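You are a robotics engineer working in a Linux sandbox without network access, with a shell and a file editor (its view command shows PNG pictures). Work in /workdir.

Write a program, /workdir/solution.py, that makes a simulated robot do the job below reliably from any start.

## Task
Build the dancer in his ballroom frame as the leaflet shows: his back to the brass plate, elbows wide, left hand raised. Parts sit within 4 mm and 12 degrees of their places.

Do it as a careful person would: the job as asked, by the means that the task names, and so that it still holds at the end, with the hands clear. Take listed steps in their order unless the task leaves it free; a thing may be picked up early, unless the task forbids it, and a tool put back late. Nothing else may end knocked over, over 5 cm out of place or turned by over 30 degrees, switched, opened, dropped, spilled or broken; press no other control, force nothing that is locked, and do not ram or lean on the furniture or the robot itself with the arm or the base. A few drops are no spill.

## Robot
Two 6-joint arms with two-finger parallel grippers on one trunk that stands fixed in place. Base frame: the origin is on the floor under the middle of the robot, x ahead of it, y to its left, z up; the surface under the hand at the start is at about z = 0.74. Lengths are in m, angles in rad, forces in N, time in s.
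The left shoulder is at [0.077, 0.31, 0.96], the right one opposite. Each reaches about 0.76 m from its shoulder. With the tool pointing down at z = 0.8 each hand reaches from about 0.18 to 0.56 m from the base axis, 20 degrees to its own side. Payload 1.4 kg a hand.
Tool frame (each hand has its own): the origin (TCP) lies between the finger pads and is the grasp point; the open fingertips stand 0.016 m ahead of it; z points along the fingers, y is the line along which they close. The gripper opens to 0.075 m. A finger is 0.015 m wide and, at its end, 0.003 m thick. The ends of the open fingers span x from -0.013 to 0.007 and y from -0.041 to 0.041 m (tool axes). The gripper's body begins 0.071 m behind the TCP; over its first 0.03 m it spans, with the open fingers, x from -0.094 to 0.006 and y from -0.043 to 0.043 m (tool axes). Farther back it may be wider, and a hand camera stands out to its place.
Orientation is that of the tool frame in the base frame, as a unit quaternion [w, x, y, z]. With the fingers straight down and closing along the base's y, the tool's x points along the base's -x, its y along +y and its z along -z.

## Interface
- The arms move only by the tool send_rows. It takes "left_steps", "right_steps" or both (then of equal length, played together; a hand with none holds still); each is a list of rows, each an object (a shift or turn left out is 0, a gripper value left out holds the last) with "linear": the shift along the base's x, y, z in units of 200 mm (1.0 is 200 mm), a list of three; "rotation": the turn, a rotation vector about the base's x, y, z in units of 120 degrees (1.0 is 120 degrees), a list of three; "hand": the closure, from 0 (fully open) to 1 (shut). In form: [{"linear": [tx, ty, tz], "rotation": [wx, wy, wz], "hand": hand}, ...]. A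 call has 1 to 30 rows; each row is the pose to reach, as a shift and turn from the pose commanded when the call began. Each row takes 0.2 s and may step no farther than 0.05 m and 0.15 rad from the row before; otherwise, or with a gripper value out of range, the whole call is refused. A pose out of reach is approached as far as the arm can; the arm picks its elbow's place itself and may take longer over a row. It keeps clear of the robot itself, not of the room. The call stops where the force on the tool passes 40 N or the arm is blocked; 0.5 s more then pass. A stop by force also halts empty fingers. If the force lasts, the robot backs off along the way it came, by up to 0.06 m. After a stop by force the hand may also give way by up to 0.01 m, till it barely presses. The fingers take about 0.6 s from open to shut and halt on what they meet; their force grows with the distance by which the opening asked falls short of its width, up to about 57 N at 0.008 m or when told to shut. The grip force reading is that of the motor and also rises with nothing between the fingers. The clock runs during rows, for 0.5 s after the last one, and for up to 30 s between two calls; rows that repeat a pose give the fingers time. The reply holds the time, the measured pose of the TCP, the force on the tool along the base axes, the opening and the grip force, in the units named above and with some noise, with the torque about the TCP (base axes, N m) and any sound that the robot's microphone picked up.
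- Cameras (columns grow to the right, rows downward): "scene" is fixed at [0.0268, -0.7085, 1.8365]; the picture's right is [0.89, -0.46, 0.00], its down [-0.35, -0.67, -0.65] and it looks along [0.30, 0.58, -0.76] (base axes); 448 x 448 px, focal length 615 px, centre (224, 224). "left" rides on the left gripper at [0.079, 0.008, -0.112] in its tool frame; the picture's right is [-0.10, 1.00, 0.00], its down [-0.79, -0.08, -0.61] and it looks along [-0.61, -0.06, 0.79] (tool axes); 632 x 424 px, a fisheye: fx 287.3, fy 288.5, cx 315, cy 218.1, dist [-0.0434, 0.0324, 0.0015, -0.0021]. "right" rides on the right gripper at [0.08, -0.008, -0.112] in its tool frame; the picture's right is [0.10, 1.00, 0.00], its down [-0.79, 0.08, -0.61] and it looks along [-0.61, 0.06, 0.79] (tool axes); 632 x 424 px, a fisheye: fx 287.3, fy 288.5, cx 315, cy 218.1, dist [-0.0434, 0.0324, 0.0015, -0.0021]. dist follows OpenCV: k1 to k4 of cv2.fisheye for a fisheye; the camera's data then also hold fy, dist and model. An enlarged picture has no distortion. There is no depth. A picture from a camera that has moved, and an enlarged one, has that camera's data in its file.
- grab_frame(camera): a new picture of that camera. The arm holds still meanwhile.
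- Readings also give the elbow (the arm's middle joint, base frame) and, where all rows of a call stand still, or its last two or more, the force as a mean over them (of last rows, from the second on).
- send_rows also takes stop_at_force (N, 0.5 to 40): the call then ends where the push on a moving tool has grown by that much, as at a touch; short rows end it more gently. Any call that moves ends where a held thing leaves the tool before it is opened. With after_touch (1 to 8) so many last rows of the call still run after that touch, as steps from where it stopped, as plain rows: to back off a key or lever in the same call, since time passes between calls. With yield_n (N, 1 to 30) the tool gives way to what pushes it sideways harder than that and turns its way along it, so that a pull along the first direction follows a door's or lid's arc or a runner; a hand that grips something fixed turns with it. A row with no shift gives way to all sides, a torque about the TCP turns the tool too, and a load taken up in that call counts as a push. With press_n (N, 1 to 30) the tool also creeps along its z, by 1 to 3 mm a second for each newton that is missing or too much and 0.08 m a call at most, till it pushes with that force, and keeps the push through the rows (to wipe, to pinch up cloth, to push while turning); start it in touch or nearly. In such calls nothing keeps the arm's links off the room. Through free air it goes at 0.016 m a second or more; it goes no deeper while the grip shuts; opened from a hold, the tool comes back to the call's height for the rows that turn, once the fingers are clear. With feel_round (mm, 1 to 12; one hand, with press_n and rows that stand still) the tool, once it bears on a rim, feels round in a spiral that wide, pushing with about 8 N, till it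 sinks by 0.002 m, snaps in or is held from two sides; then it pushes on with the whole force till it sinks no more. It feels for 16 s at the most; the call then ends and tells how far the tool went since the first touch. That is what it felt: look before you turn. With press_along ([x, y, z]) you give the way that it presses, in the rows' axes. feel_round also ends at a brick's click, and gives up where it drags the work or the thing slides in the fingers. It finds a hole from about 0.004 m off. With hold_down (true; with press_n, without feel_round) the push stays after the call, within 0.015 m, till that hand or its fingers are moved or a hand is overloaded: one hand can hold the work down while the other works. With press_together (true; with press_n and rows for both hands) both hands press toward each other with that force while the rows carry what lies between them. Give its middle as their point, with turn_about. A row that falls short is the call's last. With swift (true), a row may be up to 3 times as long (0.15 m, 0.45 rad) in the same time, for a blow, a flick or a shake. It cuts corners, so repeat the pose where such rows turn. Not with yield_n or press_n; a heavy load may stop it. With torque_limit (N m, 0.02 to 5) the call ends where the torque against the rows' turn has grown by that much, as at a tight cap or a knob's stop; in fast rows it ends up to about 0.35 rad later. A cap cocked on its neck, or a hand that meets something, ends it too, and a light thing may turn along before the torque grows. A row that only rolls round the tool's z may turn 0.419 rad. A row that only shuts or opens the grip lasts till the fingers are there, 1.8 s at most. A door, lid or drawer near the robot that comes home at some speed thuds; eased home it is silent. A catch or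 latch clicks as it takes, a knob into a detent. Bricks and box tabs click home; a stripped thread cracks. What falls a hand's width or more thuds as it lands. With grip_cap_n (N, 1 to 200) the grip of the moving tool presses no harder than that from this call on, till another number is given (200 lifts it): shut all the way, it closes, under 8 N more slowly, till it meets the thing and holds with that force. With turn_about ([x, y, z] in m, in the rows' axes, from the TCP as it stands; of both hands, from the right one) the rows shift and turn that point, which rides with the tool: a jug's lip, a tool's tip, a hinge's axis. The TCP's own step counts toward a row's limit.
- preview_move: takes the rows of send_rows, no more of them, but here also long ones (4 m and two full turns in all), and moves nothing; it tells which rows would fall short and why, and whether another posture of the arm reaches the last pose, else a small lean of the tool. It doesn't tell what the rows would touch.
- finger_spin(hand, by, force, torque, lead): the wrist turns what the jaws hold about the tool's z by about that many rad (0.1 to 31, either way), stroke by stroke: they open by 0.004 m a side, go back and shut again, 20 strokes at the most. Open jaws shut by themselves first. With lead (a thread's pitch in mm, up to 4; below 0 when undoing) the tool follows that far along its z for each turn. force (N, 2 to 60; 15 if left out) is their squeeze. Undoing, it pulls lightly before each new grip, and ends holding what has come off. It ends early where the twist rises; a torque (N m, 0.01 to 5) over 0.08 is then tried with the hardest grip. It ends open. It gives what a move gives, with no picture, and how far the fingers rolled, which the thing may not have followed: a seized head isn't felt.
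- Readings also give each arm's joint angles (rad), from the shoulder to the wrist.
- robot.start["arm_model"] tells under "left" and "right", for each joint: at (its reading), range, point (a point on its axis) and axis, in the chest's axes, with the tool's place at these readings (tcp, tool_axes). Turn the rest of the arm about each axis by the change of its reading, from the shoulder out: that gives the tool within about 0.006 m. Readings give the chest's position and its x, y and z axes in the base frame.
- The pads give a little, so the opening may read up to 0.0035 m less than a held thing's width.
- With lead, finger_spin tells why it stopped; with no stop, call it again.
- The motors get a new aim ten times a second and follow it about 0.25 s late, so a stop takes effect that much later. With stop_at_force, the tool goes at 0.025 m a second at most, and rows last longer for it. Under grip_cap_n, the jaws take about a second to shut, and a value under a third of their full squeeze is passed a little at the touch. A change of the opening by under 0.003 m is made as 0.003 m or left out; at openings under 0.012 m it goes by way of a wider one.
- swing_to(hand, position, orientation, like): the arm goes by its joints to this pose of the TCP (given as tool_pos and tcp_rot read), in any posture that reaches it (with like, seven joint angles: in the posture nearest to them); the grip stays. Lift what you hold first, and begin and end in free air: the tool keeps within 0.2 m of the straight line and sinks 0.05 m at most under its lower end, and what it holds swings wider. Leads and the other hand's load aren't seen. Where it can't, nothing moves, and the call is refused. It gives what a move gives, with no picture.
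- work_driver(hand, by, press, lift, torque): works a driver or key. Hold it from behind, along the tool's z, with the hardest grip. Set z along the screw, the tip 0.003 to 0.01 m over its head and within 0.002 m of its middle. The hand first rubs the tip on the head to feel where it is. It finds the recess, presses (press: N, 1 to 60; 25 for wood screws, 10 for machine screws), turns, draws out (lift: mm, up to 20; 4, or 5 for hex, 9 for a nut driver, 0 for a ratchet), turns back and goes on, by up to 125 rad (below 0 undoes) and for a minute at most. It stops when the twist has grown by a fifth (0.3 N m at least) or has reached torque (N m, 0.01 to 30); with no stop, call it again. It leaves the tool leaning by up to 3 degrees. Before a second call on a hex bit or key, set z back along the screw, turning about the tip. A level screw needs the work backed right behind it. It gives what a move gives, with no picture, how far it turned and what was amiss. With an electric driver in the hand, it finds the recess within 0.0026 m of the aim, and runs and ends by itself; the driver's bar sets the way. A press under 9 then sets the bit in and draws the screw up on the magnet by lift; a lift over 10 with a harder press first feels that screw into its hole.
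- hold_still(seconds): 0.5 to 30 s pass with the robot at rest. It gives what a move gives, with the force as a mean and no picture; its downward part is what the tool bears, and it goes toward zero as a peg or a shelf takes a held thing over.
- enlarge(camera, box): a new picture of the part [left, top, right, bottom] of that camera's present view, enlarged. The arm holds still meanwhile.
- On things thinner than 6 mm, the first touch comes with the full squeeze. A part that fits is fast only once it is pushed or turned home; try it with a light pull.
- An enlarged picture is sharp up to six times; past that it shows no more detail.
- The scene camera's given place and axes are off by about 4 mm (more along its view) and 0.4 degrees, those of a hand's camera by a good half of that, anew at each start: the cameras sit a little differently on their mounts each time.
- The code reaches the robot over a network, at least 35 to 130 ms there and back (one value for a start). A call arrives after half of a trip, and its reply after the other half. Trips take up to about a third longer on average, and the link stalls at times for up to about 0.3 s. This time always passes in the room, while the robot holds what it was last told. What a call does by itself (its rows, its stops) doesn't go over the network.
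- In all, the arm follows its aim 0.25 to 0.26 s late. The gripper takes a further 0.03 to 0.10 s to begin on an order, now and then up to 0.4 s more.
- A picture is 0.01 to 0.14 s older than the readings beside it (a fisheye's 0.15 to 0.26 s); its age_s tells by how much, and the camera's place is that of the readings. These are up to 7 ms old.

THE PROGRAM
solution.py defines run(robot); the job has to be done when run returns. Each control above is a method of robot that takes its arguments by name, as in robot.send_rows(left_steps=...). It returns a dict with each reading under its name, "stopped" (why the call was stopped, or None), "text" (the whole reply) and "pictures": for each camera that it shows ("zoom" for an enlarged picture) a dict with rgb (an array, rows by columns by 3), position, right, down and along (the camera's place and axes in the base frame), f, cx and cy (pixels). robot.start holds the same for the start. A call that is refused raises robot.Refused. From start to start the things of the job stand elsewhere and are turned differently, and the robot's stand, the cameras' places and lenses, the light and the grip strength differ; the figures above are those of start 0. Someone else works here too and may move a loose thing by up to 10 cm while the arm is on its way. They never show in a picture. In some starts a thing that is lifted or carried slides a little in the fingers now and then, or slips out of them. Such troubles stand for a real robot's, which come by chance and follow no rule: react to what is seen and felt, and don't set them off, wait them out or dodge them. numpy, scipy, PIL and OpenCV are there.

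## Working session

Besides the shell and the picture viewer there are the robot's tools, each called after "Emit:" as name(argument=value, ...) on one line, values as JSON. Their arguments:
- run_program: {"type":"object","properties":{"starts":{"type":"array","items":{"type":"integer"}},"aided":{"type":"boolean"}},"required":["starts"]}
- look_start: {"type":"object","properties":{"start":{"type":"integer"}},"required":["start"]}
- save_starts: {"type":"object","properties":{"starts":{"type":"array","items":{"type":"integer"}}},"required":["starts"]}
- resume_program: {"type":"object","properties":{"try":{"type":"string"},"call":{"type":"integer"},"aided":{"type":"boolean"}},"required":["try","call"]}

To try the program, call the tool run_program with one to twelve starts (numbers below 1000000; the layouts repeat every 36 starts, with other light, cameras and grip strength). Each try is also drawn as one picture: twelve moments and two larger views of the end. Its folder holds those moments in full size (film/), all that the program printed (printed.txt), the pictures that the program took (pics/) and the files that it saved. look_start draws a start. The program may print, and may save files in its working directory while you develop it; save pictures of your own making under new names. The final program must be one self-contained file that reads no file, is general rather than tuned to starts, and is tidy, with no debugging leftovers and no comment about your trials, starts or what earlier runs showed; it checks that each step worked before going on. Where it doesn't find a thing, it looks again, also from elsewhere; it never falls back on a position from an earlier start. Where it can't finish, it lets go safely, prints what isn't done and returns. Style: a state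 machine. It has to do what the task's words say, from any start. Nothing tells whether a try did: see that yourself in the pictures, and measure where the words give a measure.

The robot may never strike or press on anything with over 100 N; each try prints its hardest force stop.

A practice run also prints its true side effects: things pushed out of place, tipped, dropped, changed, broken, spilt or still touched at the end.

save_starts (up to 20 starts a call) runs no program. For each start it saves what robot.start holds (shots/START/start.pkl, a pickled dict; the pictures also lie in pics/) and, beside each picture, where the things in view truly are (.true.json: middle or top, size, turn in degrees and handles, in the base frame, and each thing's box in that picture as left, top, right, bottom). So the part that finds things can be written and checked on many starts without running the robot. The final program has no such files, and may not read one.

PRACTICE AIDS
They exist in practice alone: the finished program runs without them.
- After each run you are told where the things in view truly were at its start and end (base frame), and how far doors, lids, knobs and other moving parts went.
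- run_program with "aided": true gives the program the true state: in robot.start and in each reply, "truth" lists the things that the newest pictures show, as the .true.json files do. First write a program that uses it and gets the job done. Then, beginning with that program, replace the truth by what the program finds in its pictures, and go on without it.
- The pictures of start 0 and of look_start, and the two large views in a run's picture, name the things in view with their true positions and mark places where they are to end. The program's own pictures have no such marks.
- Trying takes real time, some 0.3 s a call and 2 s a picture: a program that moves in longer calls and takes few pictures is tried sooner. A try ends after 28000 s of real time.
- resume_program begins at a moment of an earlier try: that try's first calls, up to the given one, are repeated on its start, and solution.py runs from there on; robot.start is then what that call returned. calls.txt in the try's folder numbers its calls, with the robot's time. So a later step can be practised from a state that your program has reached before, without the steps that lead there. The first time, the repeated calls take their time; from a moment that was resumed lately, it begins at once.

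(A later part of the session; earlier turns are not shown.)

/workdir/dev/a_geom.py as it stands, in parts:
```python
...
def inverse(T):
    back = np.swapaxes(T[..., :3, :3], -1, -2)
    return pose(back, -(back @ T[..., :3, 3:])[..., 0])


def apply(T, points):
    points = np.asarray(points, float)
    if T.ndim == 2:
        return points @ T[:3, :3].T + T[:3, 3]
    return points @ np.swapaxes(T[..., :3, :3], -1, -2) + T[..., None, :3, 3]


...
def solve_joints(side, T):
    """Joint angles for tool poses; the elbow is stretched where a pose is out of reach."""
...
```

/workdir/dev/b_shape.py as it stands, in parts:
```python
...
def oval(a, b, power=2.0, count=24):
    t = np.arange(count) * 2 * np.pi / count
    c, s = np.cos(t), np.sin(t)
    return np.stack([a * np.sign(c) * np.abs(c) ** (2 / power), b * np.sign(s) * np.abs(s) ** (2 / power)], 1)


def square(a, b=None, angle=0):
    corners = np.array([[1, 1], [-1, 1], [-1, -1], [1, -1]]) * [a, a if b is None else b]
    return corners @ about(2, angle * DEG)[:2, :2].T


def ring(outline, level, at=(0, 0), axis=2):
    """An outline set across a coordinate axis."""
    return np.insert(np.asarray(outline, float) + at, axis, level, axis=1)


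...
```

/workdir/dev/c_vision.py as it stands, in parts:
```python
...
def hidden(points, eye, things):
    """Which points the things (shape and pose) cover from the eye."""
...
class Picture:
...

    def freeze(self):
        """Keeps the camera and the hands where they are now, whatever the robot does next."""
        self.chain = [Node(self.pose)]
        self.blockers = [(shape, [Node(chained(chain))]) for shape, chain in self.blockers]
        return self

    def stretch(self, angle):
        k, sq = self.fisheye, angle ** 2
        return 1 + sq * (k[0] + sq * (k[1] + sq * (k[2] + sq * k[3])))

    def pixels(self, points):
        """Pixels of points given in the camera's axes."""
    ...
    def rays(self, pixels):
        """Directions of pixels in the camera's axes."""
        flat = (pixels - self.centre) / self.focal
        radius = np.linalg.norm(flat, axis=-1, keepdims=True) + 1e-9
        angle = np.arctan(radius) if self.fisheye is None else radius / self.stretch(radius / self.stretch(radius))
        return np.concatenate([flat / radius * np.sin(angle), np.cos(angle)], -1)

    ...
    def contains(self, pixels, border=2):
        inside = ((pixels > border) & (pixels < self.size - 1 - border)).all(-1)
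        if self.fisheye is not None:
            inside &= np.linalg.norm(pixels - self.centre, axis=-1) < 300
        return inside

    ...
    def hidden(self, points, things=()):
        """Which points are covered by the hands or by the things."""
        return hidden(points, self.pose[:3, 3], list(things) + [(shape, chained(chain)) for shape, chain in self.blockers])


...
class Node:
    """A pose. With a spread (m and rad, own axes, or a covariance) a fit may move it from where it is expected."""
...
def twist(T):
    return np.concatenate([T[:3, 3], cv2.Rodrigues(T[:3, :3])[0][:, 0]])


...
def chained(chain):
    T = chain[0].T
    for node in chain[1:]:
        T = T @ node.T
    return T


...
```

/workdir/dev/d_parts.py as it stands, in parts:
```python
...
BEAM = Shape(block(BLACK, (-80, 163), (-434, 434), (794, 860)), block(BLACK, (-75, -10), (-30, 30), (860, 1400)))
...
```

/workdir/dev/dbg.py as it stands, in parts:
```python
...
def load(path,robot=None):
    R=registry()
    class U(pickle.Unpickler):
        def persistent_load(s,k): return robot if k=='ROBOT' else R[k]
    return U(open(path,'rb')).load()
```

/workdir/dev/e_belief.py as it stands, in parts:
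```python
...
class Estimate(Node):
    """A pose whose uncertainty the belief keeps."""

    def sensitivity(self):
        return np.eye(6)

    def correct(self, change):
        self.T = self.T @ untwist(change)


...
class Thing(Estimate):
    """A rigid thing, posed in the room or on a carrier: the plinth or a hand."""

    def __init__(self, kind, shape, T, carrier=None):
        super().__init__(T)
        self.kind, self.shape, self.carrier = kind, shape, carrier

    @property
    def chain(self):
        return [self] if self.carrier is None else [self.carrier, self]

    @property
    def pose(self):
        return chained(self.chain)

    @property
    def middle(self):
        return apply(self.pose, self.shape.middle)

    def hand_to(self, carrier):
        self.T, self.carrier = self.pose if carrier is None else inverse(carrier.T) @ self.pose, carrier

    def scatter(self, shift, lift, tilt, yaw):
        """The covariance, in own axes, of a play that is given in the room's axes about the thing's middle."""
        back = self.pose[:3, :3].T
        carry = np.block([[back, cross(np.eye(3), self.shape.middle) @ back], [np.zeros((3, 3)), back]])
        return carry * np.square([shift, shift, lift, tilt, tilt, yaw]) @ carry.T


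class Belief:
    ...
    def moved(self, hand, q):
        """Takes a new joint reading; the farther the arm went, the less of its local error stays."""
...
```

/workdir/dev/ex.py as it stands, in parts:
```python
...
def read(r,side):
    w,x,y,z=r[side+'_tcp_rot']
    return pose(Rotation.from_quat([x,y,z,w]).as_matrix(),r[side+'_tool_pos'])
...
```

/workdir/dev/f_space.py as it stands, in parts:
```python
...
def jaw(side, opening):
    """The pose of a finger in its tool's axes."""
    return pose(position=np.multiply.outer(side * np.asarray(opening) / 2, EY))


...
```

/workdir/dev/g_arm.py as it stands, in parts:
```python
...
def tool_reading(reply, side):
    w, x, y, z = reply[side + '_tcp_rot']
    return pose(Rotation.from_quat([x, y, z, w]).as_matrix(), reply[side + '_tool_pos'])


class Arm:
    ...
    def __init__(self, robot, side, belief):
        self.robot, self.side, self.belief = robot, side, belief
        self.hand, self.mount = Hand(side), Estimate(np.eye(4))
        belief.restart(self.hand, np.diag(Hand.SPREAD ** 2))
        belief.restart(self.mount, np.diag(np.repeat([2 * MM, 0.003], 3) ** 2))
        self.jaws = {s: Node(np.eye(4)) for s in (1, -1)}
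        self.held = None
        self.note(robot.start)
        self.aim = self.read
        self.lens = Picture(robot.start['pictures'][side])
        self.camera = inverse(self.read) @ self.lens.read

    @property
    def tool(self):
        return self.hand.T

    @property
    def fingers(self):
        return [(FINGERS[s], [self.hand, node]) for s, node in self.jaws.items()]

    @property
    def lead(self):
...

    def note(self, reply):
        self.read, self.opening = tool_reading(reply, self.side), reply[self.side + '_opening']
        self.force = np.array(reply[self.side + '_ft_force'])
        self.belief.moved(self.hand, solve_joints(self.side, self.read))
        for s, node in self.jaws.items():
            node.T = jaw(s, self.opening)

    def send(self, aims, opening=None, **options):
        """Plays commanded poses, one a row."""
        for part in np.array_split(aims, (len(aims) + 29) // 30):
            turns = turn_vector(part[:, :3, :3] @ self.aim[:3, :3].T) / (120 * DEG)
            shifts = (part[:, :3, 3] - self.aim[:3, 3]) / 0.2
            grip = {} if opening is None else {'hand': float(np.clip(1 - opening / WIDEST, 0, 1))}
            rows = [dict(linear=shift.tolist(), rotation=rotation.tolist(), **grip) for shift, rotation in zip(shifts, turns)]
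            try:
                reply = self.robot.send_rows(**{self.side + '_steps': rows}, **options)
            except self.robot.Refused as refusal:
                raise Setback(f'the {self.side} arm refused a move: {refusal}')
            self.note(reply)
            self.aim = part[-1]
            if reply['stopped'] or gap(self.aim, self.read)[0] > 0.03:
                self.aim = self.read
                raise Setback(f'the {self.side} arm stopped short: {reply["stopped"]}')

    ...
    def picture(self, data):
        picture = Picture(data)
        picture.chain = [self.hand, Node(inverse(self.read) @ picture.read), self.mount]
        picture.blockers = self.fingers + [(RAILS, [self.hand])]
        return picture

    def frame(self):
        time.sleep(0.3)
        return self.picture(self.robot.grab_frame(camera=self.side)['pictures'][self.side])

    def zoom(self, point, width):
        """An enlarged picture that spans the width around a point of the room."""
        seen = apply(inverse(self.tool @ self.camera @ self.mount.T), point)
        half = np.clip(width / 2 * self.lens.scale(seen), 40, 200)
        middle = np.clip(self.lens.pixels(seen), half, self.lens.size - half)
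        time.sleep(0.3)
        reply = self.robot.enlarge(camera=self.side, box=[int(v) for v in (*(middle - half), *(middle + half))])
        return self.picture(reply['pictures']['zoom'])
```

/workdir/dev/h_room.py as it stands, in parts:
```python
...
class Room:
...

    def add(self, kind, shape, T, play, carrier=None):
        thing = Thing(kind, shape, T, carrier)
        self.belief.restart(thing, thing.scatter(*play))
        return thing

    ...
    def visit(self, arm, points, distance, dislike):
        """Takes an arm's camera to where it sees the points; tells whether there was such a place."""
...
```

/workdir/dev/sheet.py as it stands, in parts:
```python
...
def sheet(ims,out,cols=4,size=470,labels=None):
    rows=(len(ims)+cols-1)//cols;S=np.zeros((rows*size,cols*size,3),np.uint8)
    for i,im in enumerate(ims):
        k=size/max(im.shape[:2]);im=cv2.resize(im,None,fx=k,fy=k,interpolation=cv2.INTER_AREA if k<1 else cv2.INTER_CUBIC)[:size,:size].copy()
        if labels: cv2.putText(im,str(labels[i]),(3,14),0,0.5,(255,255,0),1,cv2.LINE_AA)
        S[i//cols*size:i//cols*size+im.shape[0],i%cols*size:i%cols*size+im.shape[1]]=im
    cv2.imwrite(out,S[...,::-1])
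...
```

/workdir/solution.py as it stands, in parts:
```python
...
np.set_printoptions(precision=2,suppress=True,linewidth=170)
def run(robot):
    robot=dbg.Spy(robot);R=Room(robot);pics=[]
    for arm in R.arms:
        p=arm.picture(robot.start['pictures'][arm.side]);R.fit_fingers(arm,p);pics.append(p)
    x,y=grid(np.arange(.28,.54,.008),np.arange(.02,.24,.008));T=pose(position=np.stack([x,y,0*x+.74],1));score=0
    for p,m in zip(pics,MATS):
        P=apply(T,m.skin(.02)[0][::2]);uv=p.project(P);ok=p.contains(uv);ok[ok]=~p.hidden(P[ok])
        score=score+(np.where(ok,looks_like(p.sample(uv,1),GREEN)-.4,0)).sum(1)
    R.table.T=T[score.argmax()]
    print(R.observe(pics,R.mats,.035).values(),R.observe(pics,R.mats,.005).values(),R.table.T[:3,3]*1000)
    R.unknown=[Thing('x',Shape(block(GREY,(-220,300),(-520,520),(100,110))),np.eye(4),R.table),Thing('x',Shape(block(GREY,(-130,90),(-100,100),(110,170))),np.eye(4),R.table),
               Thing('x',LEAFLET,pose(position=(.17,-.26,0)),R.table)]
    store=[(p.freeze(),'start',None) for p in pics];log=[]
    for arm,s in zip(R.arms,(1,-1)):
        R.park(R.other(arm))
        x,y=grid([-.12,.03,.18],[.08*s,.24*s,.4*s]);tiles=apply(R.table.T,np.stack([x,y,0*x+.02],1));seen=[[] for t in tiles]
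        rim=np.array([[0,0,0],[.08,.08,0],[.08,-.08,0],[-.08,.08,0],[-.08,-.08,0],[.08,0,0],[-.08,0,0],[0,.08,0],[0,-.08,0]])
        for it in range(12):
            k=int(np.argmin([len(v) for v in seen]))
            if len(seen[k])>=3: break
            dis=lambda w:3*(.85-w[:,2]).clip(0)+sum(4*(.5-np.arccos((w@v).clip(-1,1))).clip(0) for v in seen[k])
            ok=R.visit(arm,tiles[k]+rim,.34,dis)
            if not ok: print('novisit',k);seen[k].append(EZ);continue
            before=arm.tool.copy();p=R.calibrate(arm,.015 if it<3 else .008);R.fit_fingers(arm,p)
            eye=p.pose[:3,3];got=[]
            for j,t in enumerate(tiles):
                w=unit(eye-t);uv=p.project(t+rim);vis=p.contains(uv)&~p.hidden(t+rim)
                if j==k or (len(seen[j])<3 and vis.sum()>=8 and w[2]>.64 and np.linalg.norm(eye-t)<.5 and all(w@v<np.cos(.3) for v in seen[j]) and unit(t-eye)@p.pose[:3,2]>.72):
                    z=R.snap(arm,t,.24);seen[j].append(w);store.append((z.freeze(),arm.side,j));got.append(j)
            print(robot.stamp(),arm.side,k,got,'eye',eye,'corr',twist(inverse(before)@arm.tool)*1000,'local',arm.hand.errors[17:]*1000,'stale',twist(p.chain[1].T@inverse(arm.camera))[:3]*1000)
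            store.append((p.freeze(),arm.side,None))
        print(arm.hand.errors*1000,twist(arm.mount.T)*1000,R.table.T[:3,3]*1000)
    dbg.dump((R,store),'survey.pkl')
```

Emit:
run_program(starts=[1])

```text
start 1: the program ran to its end; ended at 105 s after 102 calls; force stops 0; side effects: none; picture: runs/011_start1/film.png
truly, at the start (base frame, m): figure plinth middle [0.325, 0.101, 0.822], turned -121.0 degrees; toy shoe middle [0.221, 0.32, 0.755], turned -90.0 degrees; toy shoe middle [0.208, -0.049, 0.755], turned -91.0 degrees; pelvis block middle [0.422, 0.29, 0.785], turned 79.0 degrees; chest block middle [0.528, -0.086, 0.764], turned -107.0 degrees; waist ring middle [0.214, 0.399, 0.753], turned 127.0 degrees; waist ring middle [0.205, -0.118, 0.753], turned -91.0 degrees; left scapula middle [0.296, 0.364, 0.754], turned -44.0 degrees; right scapula middle [0.343, -0.064, 0.775], turned -91.0 degrees; upper arm middle [0.328, 0.264, 0.749], turned 176.0 degrees; upper arm middle [0.274, -0.072, 0.757], turned -91.0 degrees; raised forearm middle [0.32, 0.532, 0.769], turned 171.0 degrees; level forearm middle [0.241, -0.269, 0.749], turned 104.0 degrees; raised hand middle [0.422, 0.363, 0.766], turned -17.0 degrees; level hand middle [0.369, -0.231, 0.758], turned 74.0 degrees; neck ring middle [0.287, 0.488, 0.753], turned -32.0 degrees
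truly, at the end (base frame, m): figure plinth middle [0.325, 0.101, 0.822], turned -121.0 degrees; toy shoe middle [0.221, 0.32, 0.755], turned -90.0 degrees; toy shoe middle [0.208, -0.049, 0.755], turned -91.0 degrees; pelvis block middle [0.422, 0.29, 0.785], turned 79.0 degrees; chest block middle [0.528, -0.086, 0.764], turned -107.0 degrees; waist ring middle [0.214, 0.399, 0.753], turned 127.0 degrees; waist ring middle [0.205, -0.118, 0.753], turned -91.0 degrees; left scapula middle [0.296, 0.364, 0.754], turned -44.0 degrees; right scapula middle [0.343, -0.064, 0.775], turned -91.0 degrees; upper arm middle [0.328, 0.264, 0.749], turned 176.0 degrees; upper arm middle [0.274, -0.072, 0.757], turned -91.0 degrees; raised forearm middle [0.32, 0.532, 0.769], turned 171.0 degrees; level forearm middle [0.241, -0.269, 0.749], turned 104.0 degrees; raised hand middle [0.422, 0.363, 0.766], turned -17.0 degrees; level hand middle [0.369, -0.231, 0.758], turned 74.0 degrees; neck ring middle [0.287, 0.488, 0.753], turned -32.0 degrees
.9   -9.7 ] [-0.26 -2.23 -1.48 -0.42 -5.13  0.49] [322.78 125.34 739.99]
[56 t=0 real=131 cpu=5 mem=192] right 0 [0] eye [0.19 0.03 1.1 ] corr [-1.92 -2.03 -0.98  0.88 -7.89 -1.94] local [-0.17 -0.1  -0.36  0.48 -2.29 -2.45] stale [-0.55  0.21  0.04]
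[62 t=0 real=144 cpu=5 mem=193] right 1 [1, 2, 3, 4] eye [ 0.2  -0.12  1.1 ] corr [ 2.69 -0.87  1.02 -8.34  0.29 11.85] local [-0.23  0.82  0.08 -2.95 -1.86  0.83] stale [-0.69  0.66 -0.04]
[66 t=0 real=154 cpu=5 mem=199] right 5 [5, 8] eye [ 0.25 -0.14  1.06] corr [ 1.61 -1.51  1.64 -4.16 -0.14  5.86] local [ 0.02  0.47  0.6  -2.63 -1.01  1.24] stale [-0.86  1.14  0.16]
[70 t=0 real=165 cpu=6 mem=202] right 6 [4, 6] eye [ 0.36 -0.08  1.03] corr [-0.1   2.58 -6.7   1.44 -7.2  -0.81] local [ 0.29  1.03 -1.9   2.76 -4.54  3.05] stale [-0.64  1.38 -0.55]
[75 t=0 real=177 cpu=6 mem=205] right 7 [4, 5, 7] eye [ 0.36 -0.22  1.09] corr [ 1.69  0.62 -0.17 -1.41  7.8  -2.63] local [ 0.99  1.23 -1.1   0.52  3.35 -1.53] stale [-0.64  0.58 -0.68]
[78 t=0 real=185 cpu=6 mem=210] right 0 [0] eye [ 0.13 -0.13  1.04] corr [ 1.64 -1.06 -0.33  5.58  3.3   5.62] local [ 1.37  0.39 -0.77  3.53  3.08  2.24] stale [ 0.04 -0.09 -0.3 ]
[83 t=0 real=197 cpu=6 mem=213] right 1 [0, 1, 3] eye [ 0.27 -0.26  1.06] corr [-2.55  1.19  0.49 -1.72 -1.62 -5.31] local [-0.3   0.76  0.05  1.21  2.84 -0.71] stale [-0.44  0.64 -0.49]
[89 t=0 real=212 cpu=7 mem=217] right 2 [1, 2, 5, 8] eye [ 0.14 -0.36  1.09] corr [-1.37 -0.61 -1.92 -5.67 -5.29 -2.14] local [-0.75  0.03 -1.31 -2.46 -2.77 -2.4 ] stale [-0.66  0.32 -0.17]
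[93 t=0 real=225 cpu=7 mem=223] right 6 [3, 6] eye [ 0.52 -0.11  1.07] corr [ 4.75  4.19  2.47 -0.66 -8.53  1.55] local [ 1.23  1.74 -0.04  1.26 -6.13  0.95] stale [ 1.05  0.35 -0.05]
[96 t=0 real=229 cpu=7 mem=226] right 7 [7] eye [ 0.5  -0.22  1.07] corr [-0.43  0.22  0.42  7.88 -1.18  1.7 ] local [ 0.64  1.2   0.32  6.15 -4.24  1.93] stale [ 1.06  0.86 -0.08]
[99 t=0 real=235 cpu=7 mem=229] right 2 [2] eye [ 0.31 -0.36  1.04] corr [ 1.94 -0.2   0.58  2.7   5.42 -0.63] local [ 1.87  0.67  0.69  5.54  0.21 -0.04] stale [0.77 1.16 0.23]
[102 t=0 real=242 cpu=7 mem=229] right 6 [6] eye [0.25 0.13 1.19] corr [-1.16  1.2   0.26 -4.56  0.35 -7.16] local [ 0.19  1.05  0.09 -0.54  1.12 -4.57] stale [ 0.87  1.11 -0.14]
[-22.17 -10.32  22.62  18.33 -17.11 -26.48  32.47   7.97 111.71  29.74  -0.02  -1.01  -0.86  -4.12   0.23  -2.23  -0.66   0.19   1.05   0.09  -0.54   1.12  -4.57] [ 2.81 -1.99 -2.01  2.78 -4.02 -1.78] [319.59 122.87 740.  ]
```

```bash
cd /workdir/dev; head -16 ../runs/011_start1/printed.txt | cut -c1-200; cat > t7.py <<'E'
from viz import *
from h_room import *
import dbg,sys
R,store=dbg.load(sys.argv[1])
Z=[(p,h,j) for p,h,j in store if j is not None]
print(len(Z),[int(p.focal[0]) for p,h,j in Z])
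sheet([p.rgb for p,h,j in Z],'/tmp/a.png',9,210,[f'{i} {h[0]}{j}' for i,(p,h,j) in enumerate(Z)])
E
python3 t7.py ../runs/011_start1/survey.pkl; ls -la ../runs/011_start1/; du -sh ../runs; df -h /workdir | tail -1
```

```text
dict_values([0.6989217042575253, 0.7876295541201458]) dict_values([0.7024946771307378, 0.7862677421652428]) [314.12 130.3  740.  ]
[6 t=0 real=18 cpu=2 mem=142] left 0 [0, 3, 6] eye [0.22 0.39 1.05] corr [ -4.45  -6.75   0.37 -11.9    3.27 -10.66] local [ 0.01 -0.41  0.14 -3.89  2.59 -6.82] stale [ 1.29 -0.04  0.05]
[11 t=0 real=27 cpu=2 mem=142] left 1 [1, 2, 4] eye [0.13 0.43 1.07] corr [-0.92  0.99  0.76 -1.88 -2.    8.49] local [ 0.18  0.1   0.45 -2.97  0.89  1.84] stale [ 0.18 -0.12 -0.2 ]
[17 t=0 real=38 cpu=2 mem=151] left 5 [1, 4, 5, 8] eye [0.26 0.5  1.11] corr [ -1.94   0.16  -1.08   3.77 -11.45  -6.1 ] local [-0.18  0.1   0.27  1.13 -4.61  2.68] stale [ 0.56 -0.13 -0.03]
[22 t=0 real=46 cpu=2 mem=159] left 7 [3, 7, 8] eye [0.35 0.35 1.07] corr [-2.82 -0.85  1.7  -0.67 -1.73 -7.07] local [-0.72 -0.31  0.56  1.16 -3.18 -3.39] stale [0.49 0.01 0.25]
[28 t=0 real=56 cpu=3 mem=167] left 0 [0, 1, 3, 4] eye [0.19 0.24 1.09] corr [ -0.99   0.73  -0.9  -13.43  -6.88  -2.94] local [-0.98 -0.27 -0.07 -6.84 -6.71 -3.69] stale [-0.07  0.19  0.09]
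[31 t=0 real=63 cpu=3 mem=173] left 2 [2] eye [0.27 0.47 1.09] corr [ -1.78   0.27   0.3   -5.59 -11.86  13.01] local [ -1.72   0.03   0.33  -7.98 -12.69   8.91] stale [-0.19  0.12 -0.09]
[36 t=0 real=72 cpu=3 mem=176] left 5 [2, 5, 8] eye [0.46 0.43 1.05] corr [  0.71   2.11  -0.67 -10.43   4.3    3.02] local [-0.63  0.76  0.02 -9.88 -2.21  8.1 ] stale [ 1.61  0.47 -0.27]
[39 t=0 real=78 cpu=3 mem=180] left 6 [6] eye [0.48 0.24 1.06] corr [-2.2  -2.64 -2.04 11.68 -2.42  1.95] local [-0.8  -0.84 -1.37  0.12 -3.44  7.4 ] stale [ 1.42 -0.19  0.11]
[42 t=0 real=84 cpu=4 mem=183] left 7 [7] eye [0.38 0.52 1.07] corr [ 0.15  0.1   0.53 -3.08 -2.73  6.71] local [-0.37 -0.53 -0.35 -1.43 -3.92  9.19] stale [0.82 0.03 0.26]
[45 t=0 real=93 cpu=4 mem=183] left 0 [0] eye [0.36 0.26 1.1 ] corr [ 2.32  0.57 -2.49  6.65 11.27  2.41] local [ 0.62  0.01 -1.81  3.3   4.83  7.71] stale [ 1.46 -1.13  0.49]
[48 t=0 real=104 cpu=4 mem=186] left 5 [5] eye [0.22 0.37 1.05] corr [  1.23  -0.98   0.02 -11.81  -5.36   3.94] local [ 1.07 -0.67 -0.42 -7.3  -3.    6.75] stale [ 0.37 -0.06  0.25]
[52 t=0 real=116 cpu=5 mem=189] left 6 [6, 7] eye [0.33 0.15 1.06] corr [ -2.65  -1.33  -1.61  -2.36  -3.11 -15.02] local [-1.34 -1.11 -1.24 -4.39 -1.9  -9.7 ] stale [ 0.25 -0.16 -0.06]
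[ -9.34  -8.37  -4.1    5.    -3.49 -21.84  19.2    6.22 120.85  18.01  -7.75  -0.71  -0.39   0.04  -3.82  -5.01  -0.17  -1.34  -1.11  -1.24  -4.39  -1.9   -9.7 ] [-0.26 -2.23 -1.48 -0.42 -5.13  0.49]
[56 t=0 real=131 cpu=5 mem=192] right 0 [0] eye [0.19 0.03 1.1 ] corr [-1.92 -2.03 -0.98  0.88 -7.89 -1.94] local [-0.17 -0.1  -0.36  0.48 -2.29 -2.45] stale [-0.55  0.21  0.04]
[62 t=0 real=144 cpu=5 mem=193] right 1 [1, 2, 3, 4] eye [ 0.2  -0.12  1.1 ] corr [ 2.69 -0.87  1.02 -8.34  0.29 11.85] local [-0.23  0.82  0.08 -2.95 -1.86  0.83] stale [-0.69  0.66 -0.04]
52 [624, 681, 598, 646, 508, 943, 283, 770, 760, 1007, 270, 734, 630, 617, 308, 836, 582, 632, 626, 633, 482, 553, 745, 773, 766, 658, 605, 668, 713, 814, 531, 785, 679, 553, 147, 680, 541, 263, 826, 684, 710, 699, 756, 646, 650, 952, 1174, 796, 686, 640, 650, 1107]
total 83292
drwxr-xr-x  4 agent agent     4096 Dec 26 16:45 .
drwxr-xr-x 16 agent agent     4096 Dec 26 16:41 ..
-rw-r--r--  1 agent agent     1953 Jan  1  1970 calls.txt
drwxr-xr-x  2 agent agent     4096 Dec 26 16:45 film
-rw-r--r--  1 agent agent  1149807 Jan  1  1970 film.png
drwxr-xr-x  2 agent agent     4096 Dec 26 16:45 pics
-rw-r--r--  1 agent agent     4982 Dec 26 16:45 printed.txt
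-rw-r--r--  1 agent agent     2743 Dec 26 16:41 solution.py
-rw-r--r--  1 agent agent 84106289 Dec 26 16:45 survey.pkl
411M	../runs
/dev/vda        252G  2.0G   80G   3% /
```

View /tmp/a.png

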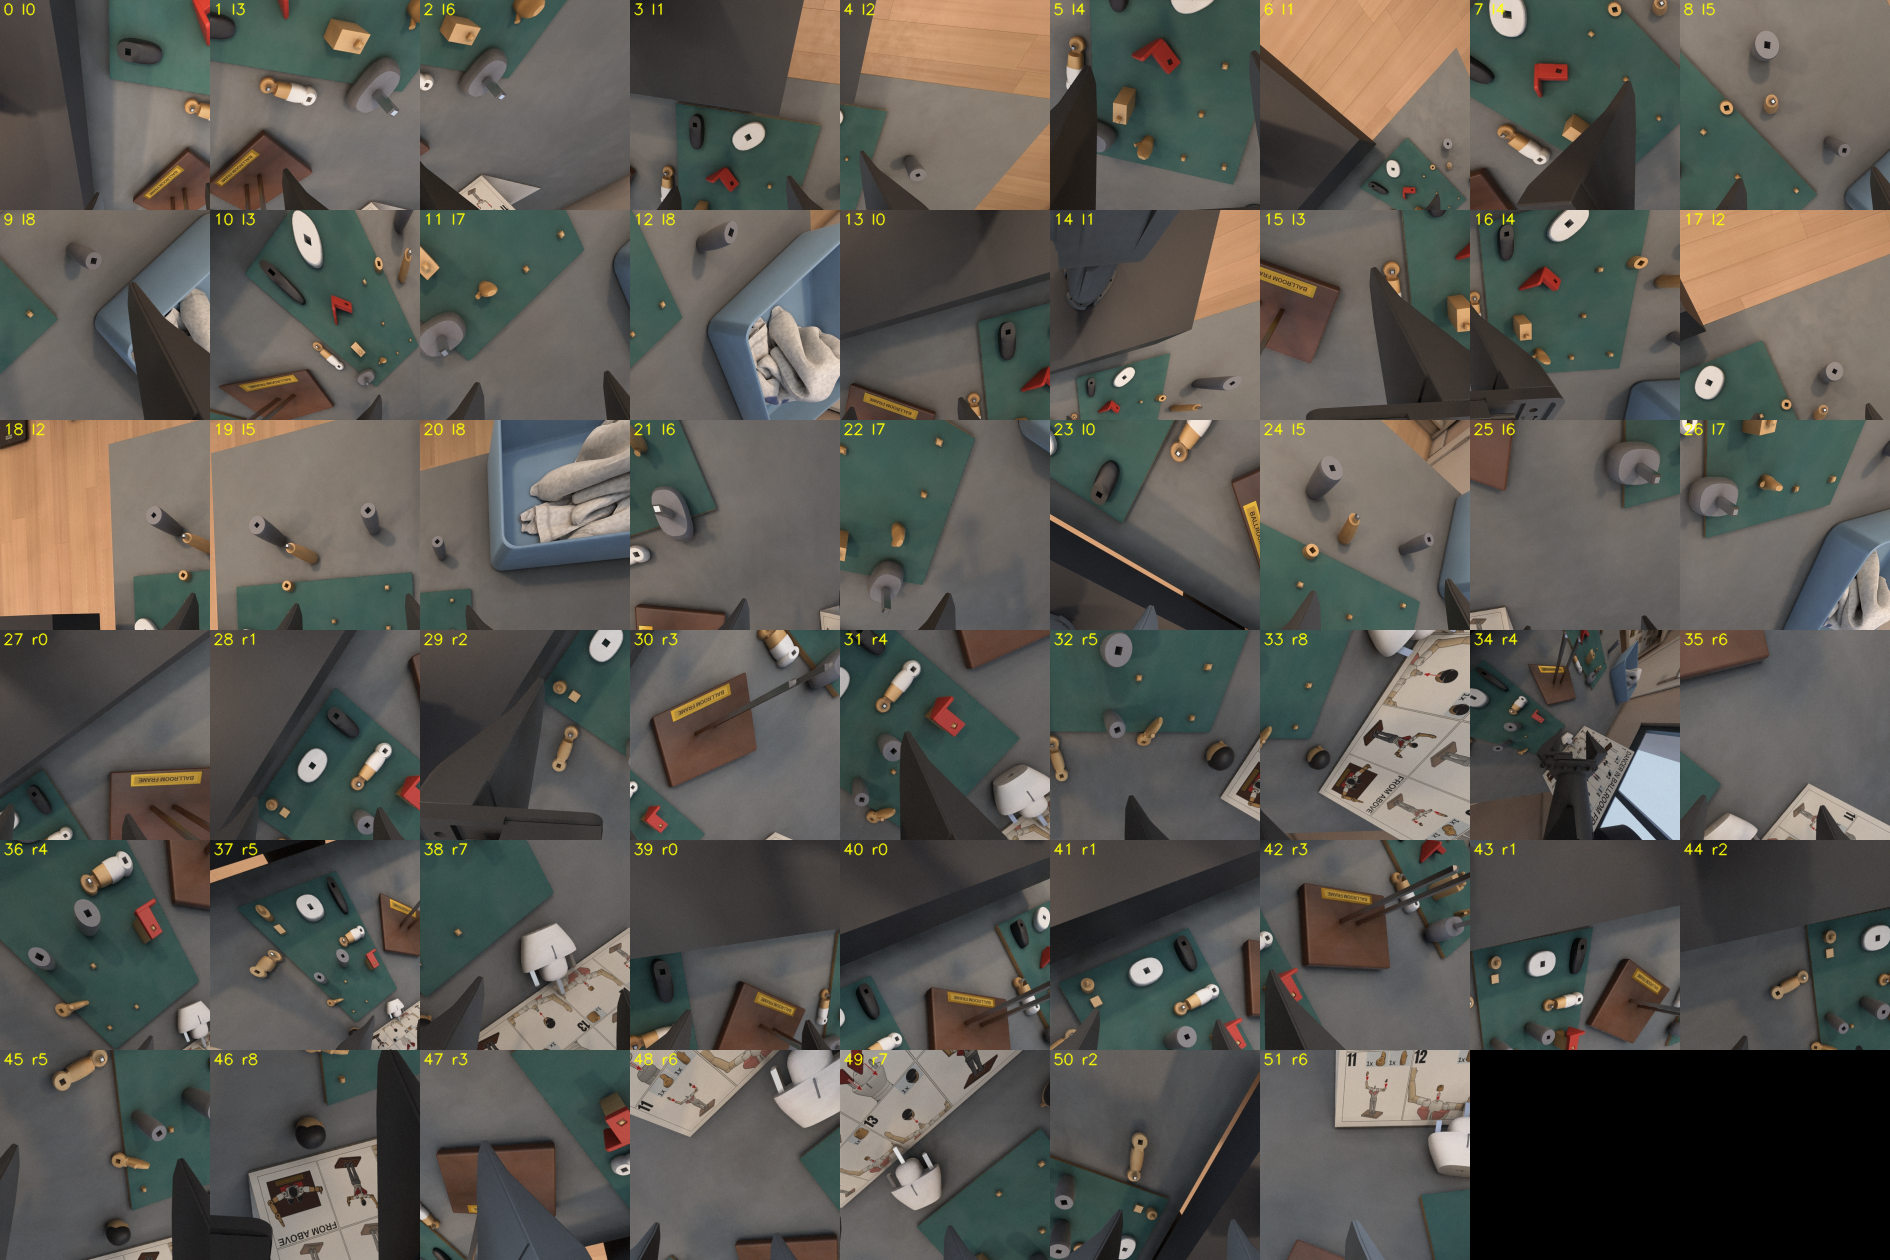

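```bash
cd /workdir/dev; head -12 ../runs/011_start1/calls.txt; ls ../runs/011_start1/pics | head -8; cat > t8.py <<'E'
from viz import *
from h_room import *
import dbg,sys
R,store=dbg.load(sys.argv[1])
Z=[(p,h,j) for p,h,j in store if j is not None]
for p,h,j in Z[:16]:
    L=R.arms[h=='right'].lens
    c=np.array([[-.5,-.5],[631.5,-.5],[-.5,631.5],[631.5,631.5],[316,316]]);uv=L.pixels(p.rays(c))
    print(p.size,p.focal,p.centre,uv.round().astype(int).tolist())
E
python3 t8.py ../runs/011_start1/survey.pkl; cat ../runs/011_start1/pics/*zoom.json | head -c 900
```

```text
1 3.2 s send_rows
2 6.4 s send_rows
3 6.8 s grab_frame
4 7.2 s enlarge
5 7.6 s enlarge
6 8.0 s enlarge
7 11.5 s send_rows
8 11.8 s grab_frame
9 12.3 s enlarge
10 12.7 s enlarge
11 13.1 s enlarge
12 15.8 s send_rows
000_left.json
000_left.png
000_right.json
000_right.png
000_scene.json
000_scene.png
004_left.json
004_left.png
[632 632] [624.3 624.3] [458.1 635.9] [[166, 10], [375, -5], [135, 216], [392, 216], [255, 84]]
[632 632] [681.5 681.5] [ 43.9 601.3] [[299, 12], [491, 37], [296, 230], [516, 228], [418, 109]]
[632 632] [598.1 598.1] [-202.5  521. ] [[391, 18], [561, 63], [407, 268], [582, 253], [512, 139]]
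[632 632] [646.1 646.1] [305.2 618. ] [[212, 9], [423, 10], [188, 223], [448, 223], [319, 92]]
[632 632] [508.2 508.2] [-70.4 523.5] [[345, -9], [553, 39], [353, 277], [581, 259], [492, 122]]
[632 632] [943.7 943.7] [359.5 283.2] [[213, 137], [392, 136], [215, 315], [391, 316], [301, 228]]
[632 632] [283.9 283.9] [608.2 608.2] [[59, -39], [327, -108], [-10, 230], [338, 241], [120, 22]]
[632 632] [770.2 770.2] [676.9 313.9] [[117, 125], [299, 107], [117, 311], [299, 330], [190, 218]]
[632 632] [760.9 760.9] [378.8 606.4] [[201, 36], [392, 30], [183, 226], [406, 227], [292, 113]]
[632 632] [1007.2 1007.2] [128.8 357.2] [[279, 120], [442, 127], [279, 294], [444, 288], [367, 206]]
[632 632] [270.8 270.8] [580.1 580.1] [[59, -39], [343, -107], [-9, 246], [368, 271], [125, 28]]
[632 632] [734.8 734.8] [364.7 585.6] [[202, 35], [399, 31], [183, 234], [414, 235], [296, 117]]
[632 632] [630.9 630.9] [ 46.2 724.2] [[299, -25], [488, 1], [293, 176], [525, 184], [418, 61]]
[632 632] [617.1 617.1] [196.9 648.7] [[246, -9], [457, 4], [226, 210], [489, 211], [364, 78]]
[632 632] [308.6 308.6] [-30.4 661.1] [[329, -108], [570, -39], [342, 190], [639, 203], [517, 15]]
[632 632] [836.5 836.5] [117.5 288.2] [[276, 123], [466, 132], [277, 329], [465, 318], [381, 227]]
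{"position": [0.2327, 0.3866, 1.0475], "right": [0.9923, 0.1235, -0.0107], "down": [0.0863, -0.6264, 0.7747], "along": [0.089, -0.7696, -0.6322], "f": 624.3, "cx": 458.6, "cy": 636.4, "age_s": 0.259}{"position": [0.2327, 0.3866, 1.0475], "right": [0.9923, 0.1234, -0.0107], "down": [0.0863, -0.6264, 0.7747], "along": [0.0889, -0.7696, -0.6322], "f": 681.5, "cx": 44.4, "cy": 601.8, "age_s": 0.241}{"position": [0.2327, 0.3866, 1.0475], "right": [0.9923, 0.1233, -0.0108], "down": [0.0863, -0.6264, 0.7747], "along": [0.0888, -0.7696, -0.6322], "f": 598.1, "cx": -202.0, "cy": 521.5, "age_s": 0.255}{"position": [0.1305, 0.4294, 1.0734], "right": [-0.0959, 0.9762, -0.1944], "down": [0.8358, 0.185, 0.5169], "along": [0.5405, -0.113, -0.8336], "f": 646.1, "cx": 305.7, "cy": 618.5, "age_s": 0.25}{"position": [0.1305, 0.4294, 1.0734], "right": [-0.0959, 0.9762, -0.1944], "down": [0.8358, 0.185, 0.51
```

```bash
cd /workdir/dev; python3 - <<'E'
s=open('e_belief.py').read()
s=s.replace('''    """A pose whose uncertainty the belief keeps."""

''','''    """A pose whose uncertainty the belief keeps, in the room or on a carrier (table, plinth or hand)."""
    carrier = None

    @property
    def chain(self):
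        return (self.carrier.chain if self.carrier else []) + [self]

    @property
    def pose(self):
        return chained(self.chain)

''')
a=s.index('    """A rigid thing, posed');b=s.index('    @property\n    def middle')
s=s[:a]+'''    """A rigid thing."""

    def __init__(self, kind, shape, T, carrier=None):
        super().__init__(T)
        self.kind, self.shape, self.carrier = kind, shape, carrier

'''+s[b:]
s=s.replace('''    def hand_to(self, carrier):
        self.T, self.carrier = self.pose if carrier is None else inverse(carrier.T) @ self.pose, carrier
''','''    def put(self, T, carrier):
        """Sets the thing's pose in the room, and lets it ride on a carrier from now on."""
        self.T, self.carrier = inverse(carrier.pose) @ T, carrier
''')
open('e_belief.py','w').write(s)
s=open('c_vision.py').read()
a=s.index('    def freeze');b=s.index('    def stretch')
s=s[:a]+'''    def freeze(self, anchor):
        """Keeps the camera and the hands where they are now, as seen from a node, whatever the robot does next."""
        back = inverse(anchor.T)
        self.chain = [anchor, Node(back @ self.pose)]
        self.blockers = [(shape, [anchor, Node(back @ chained(chain))]) for shape, chain in self.blockers]
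        return self

'''+s[b:]
open('c_vision.py','w').write(s)
s=open('g_arm.py').read()
a=s.index('    def note(self');b=s.index('    def send(self')
s=s[:a]+'''    def note(self, reply):
        self.opening, self.force = reply[self.side + '_opening'], np.array(reply[self.side + '_ft_force'])
        for s, node in self.jaws.items():
            node.T = jaw(s, self.opening)
        self.note_pose(tool_reading(reply, self.side))

    def note_pose(self, read):
        self.read = read
        self.belief.moved(self.hand, solve_joints(self.side, read))

'''+s[b:]
s=s.replace("""        picture.chain = [self.hand, Node(inverse(self.read) @ picture.read), self.mount]
""","""        self.note_pose(picture.read @ inverse(self.camera))
        picture.chain = [self.hand, Node(self.camera), self.mount]
""")
a=s.index('    def zoom(self');
s=s[:a]+'''    def zoom(self, point, width):
        """An enlarged picture that spans the width around a point of the room."""
        seen = apply(inverse(self.tool @ self.camera @ self.mount.T), point)
        rim = seen + ring(oval(width / 2, width / 2), 0) @ frame(seen, EX).T
        wanted = rim[:, :2] / rim[:, 2:].clip(0.2 * np.linalg.norm(seen))
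        middle = self.lens.pixels(np.append((wanted.min(0) + wanted.max(0)) / 2, 1))
        for half in range(30, 200, 2):
            corners = np.clip(middle + square(half), 0, self.lens.size).astype(int)
            rays = self.lens.rays(corners)
            if np.ptp(rays[:, :2] / rays[:, 2:], axis=0).max() > np.ptp(wanted, axis=0).max() and np.ptp(corners, axis=0).min() > 30:
                break
        time.sleep(0.3)
        reply = self.robot.enlarge(camera=self.side, box=corners[2].tolist() + corners[0].tolist())
        return self.picture(reply['pictures']['zoom'])
'''
s=s.replace("""        time.sleep(0.3)
        return self.picture(self.robot.grab""","""        self.settle()
        return self.picture(self.robot.grab""").replace("""        time.sleep(0.3)
        reply = self.robot.enlarge""","""        self.settle()
        reply = self.robot.enlarge""")
s=s.replace("""    def frame(self):""",'''    def settle(self):
        """Waits till the camera, whose pictures come late, has been at rest."""
        if self.shaken:
            time.sleep(0.35)
        self.shaken = False

    def frame(self):''').replace("self.held = None\n","self.held, self.shaken = None, False\n").replace("            self.aim = part[-1]\n","            self.aim, self.shaken = part[-1], True\n")
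open('g_arm.py','w').write(s)
s=open('h_room.py').read()
s=s.replace("""    def add(self, kind, shape, T, play, carrier=None):
        thing = Thing(kind, shape, T, carrier)
""","""    def add(self, kind, shape, T, play):
        thing = Thing(kind, shape, inverse(self.table.T) @ T, self.table)
""")
open('h_room.py','w').write(s)
s=open('../solution.py').read()
s=s.replace("p.freeze()","p.freeze(R.table)").replace("z.freeze()","z.freeze(R.table)").replace(",'stale',twist(p.chain[1].T@inverse(arm.camera))[:3]*1000","")
s=s.replace("ok=R.visit(arm,tiles[k]+rim,.34,dis)","ok=R.visit(arm,np.maximum(tiles[k]+rim,[.175,-1,0]),.34,dis)").replace("vis=p.contains(uv)&~p.hidden(t+rim)","vis=p.contains(uv)&~p.hidden(np.maximum(t+rim,[.175,-1,0]),[(BEAM,np.eye(4))])").replace("p.pose[:3,2]>.72","p.pose[:3,2]>.8")
s=s.replace("def run(robot):\n","def run(robot):\n    sys.stdout=open('log.txt','w',1)\n")
open('../solution.py','w').write(s)
E
```

```text
(no output)
```

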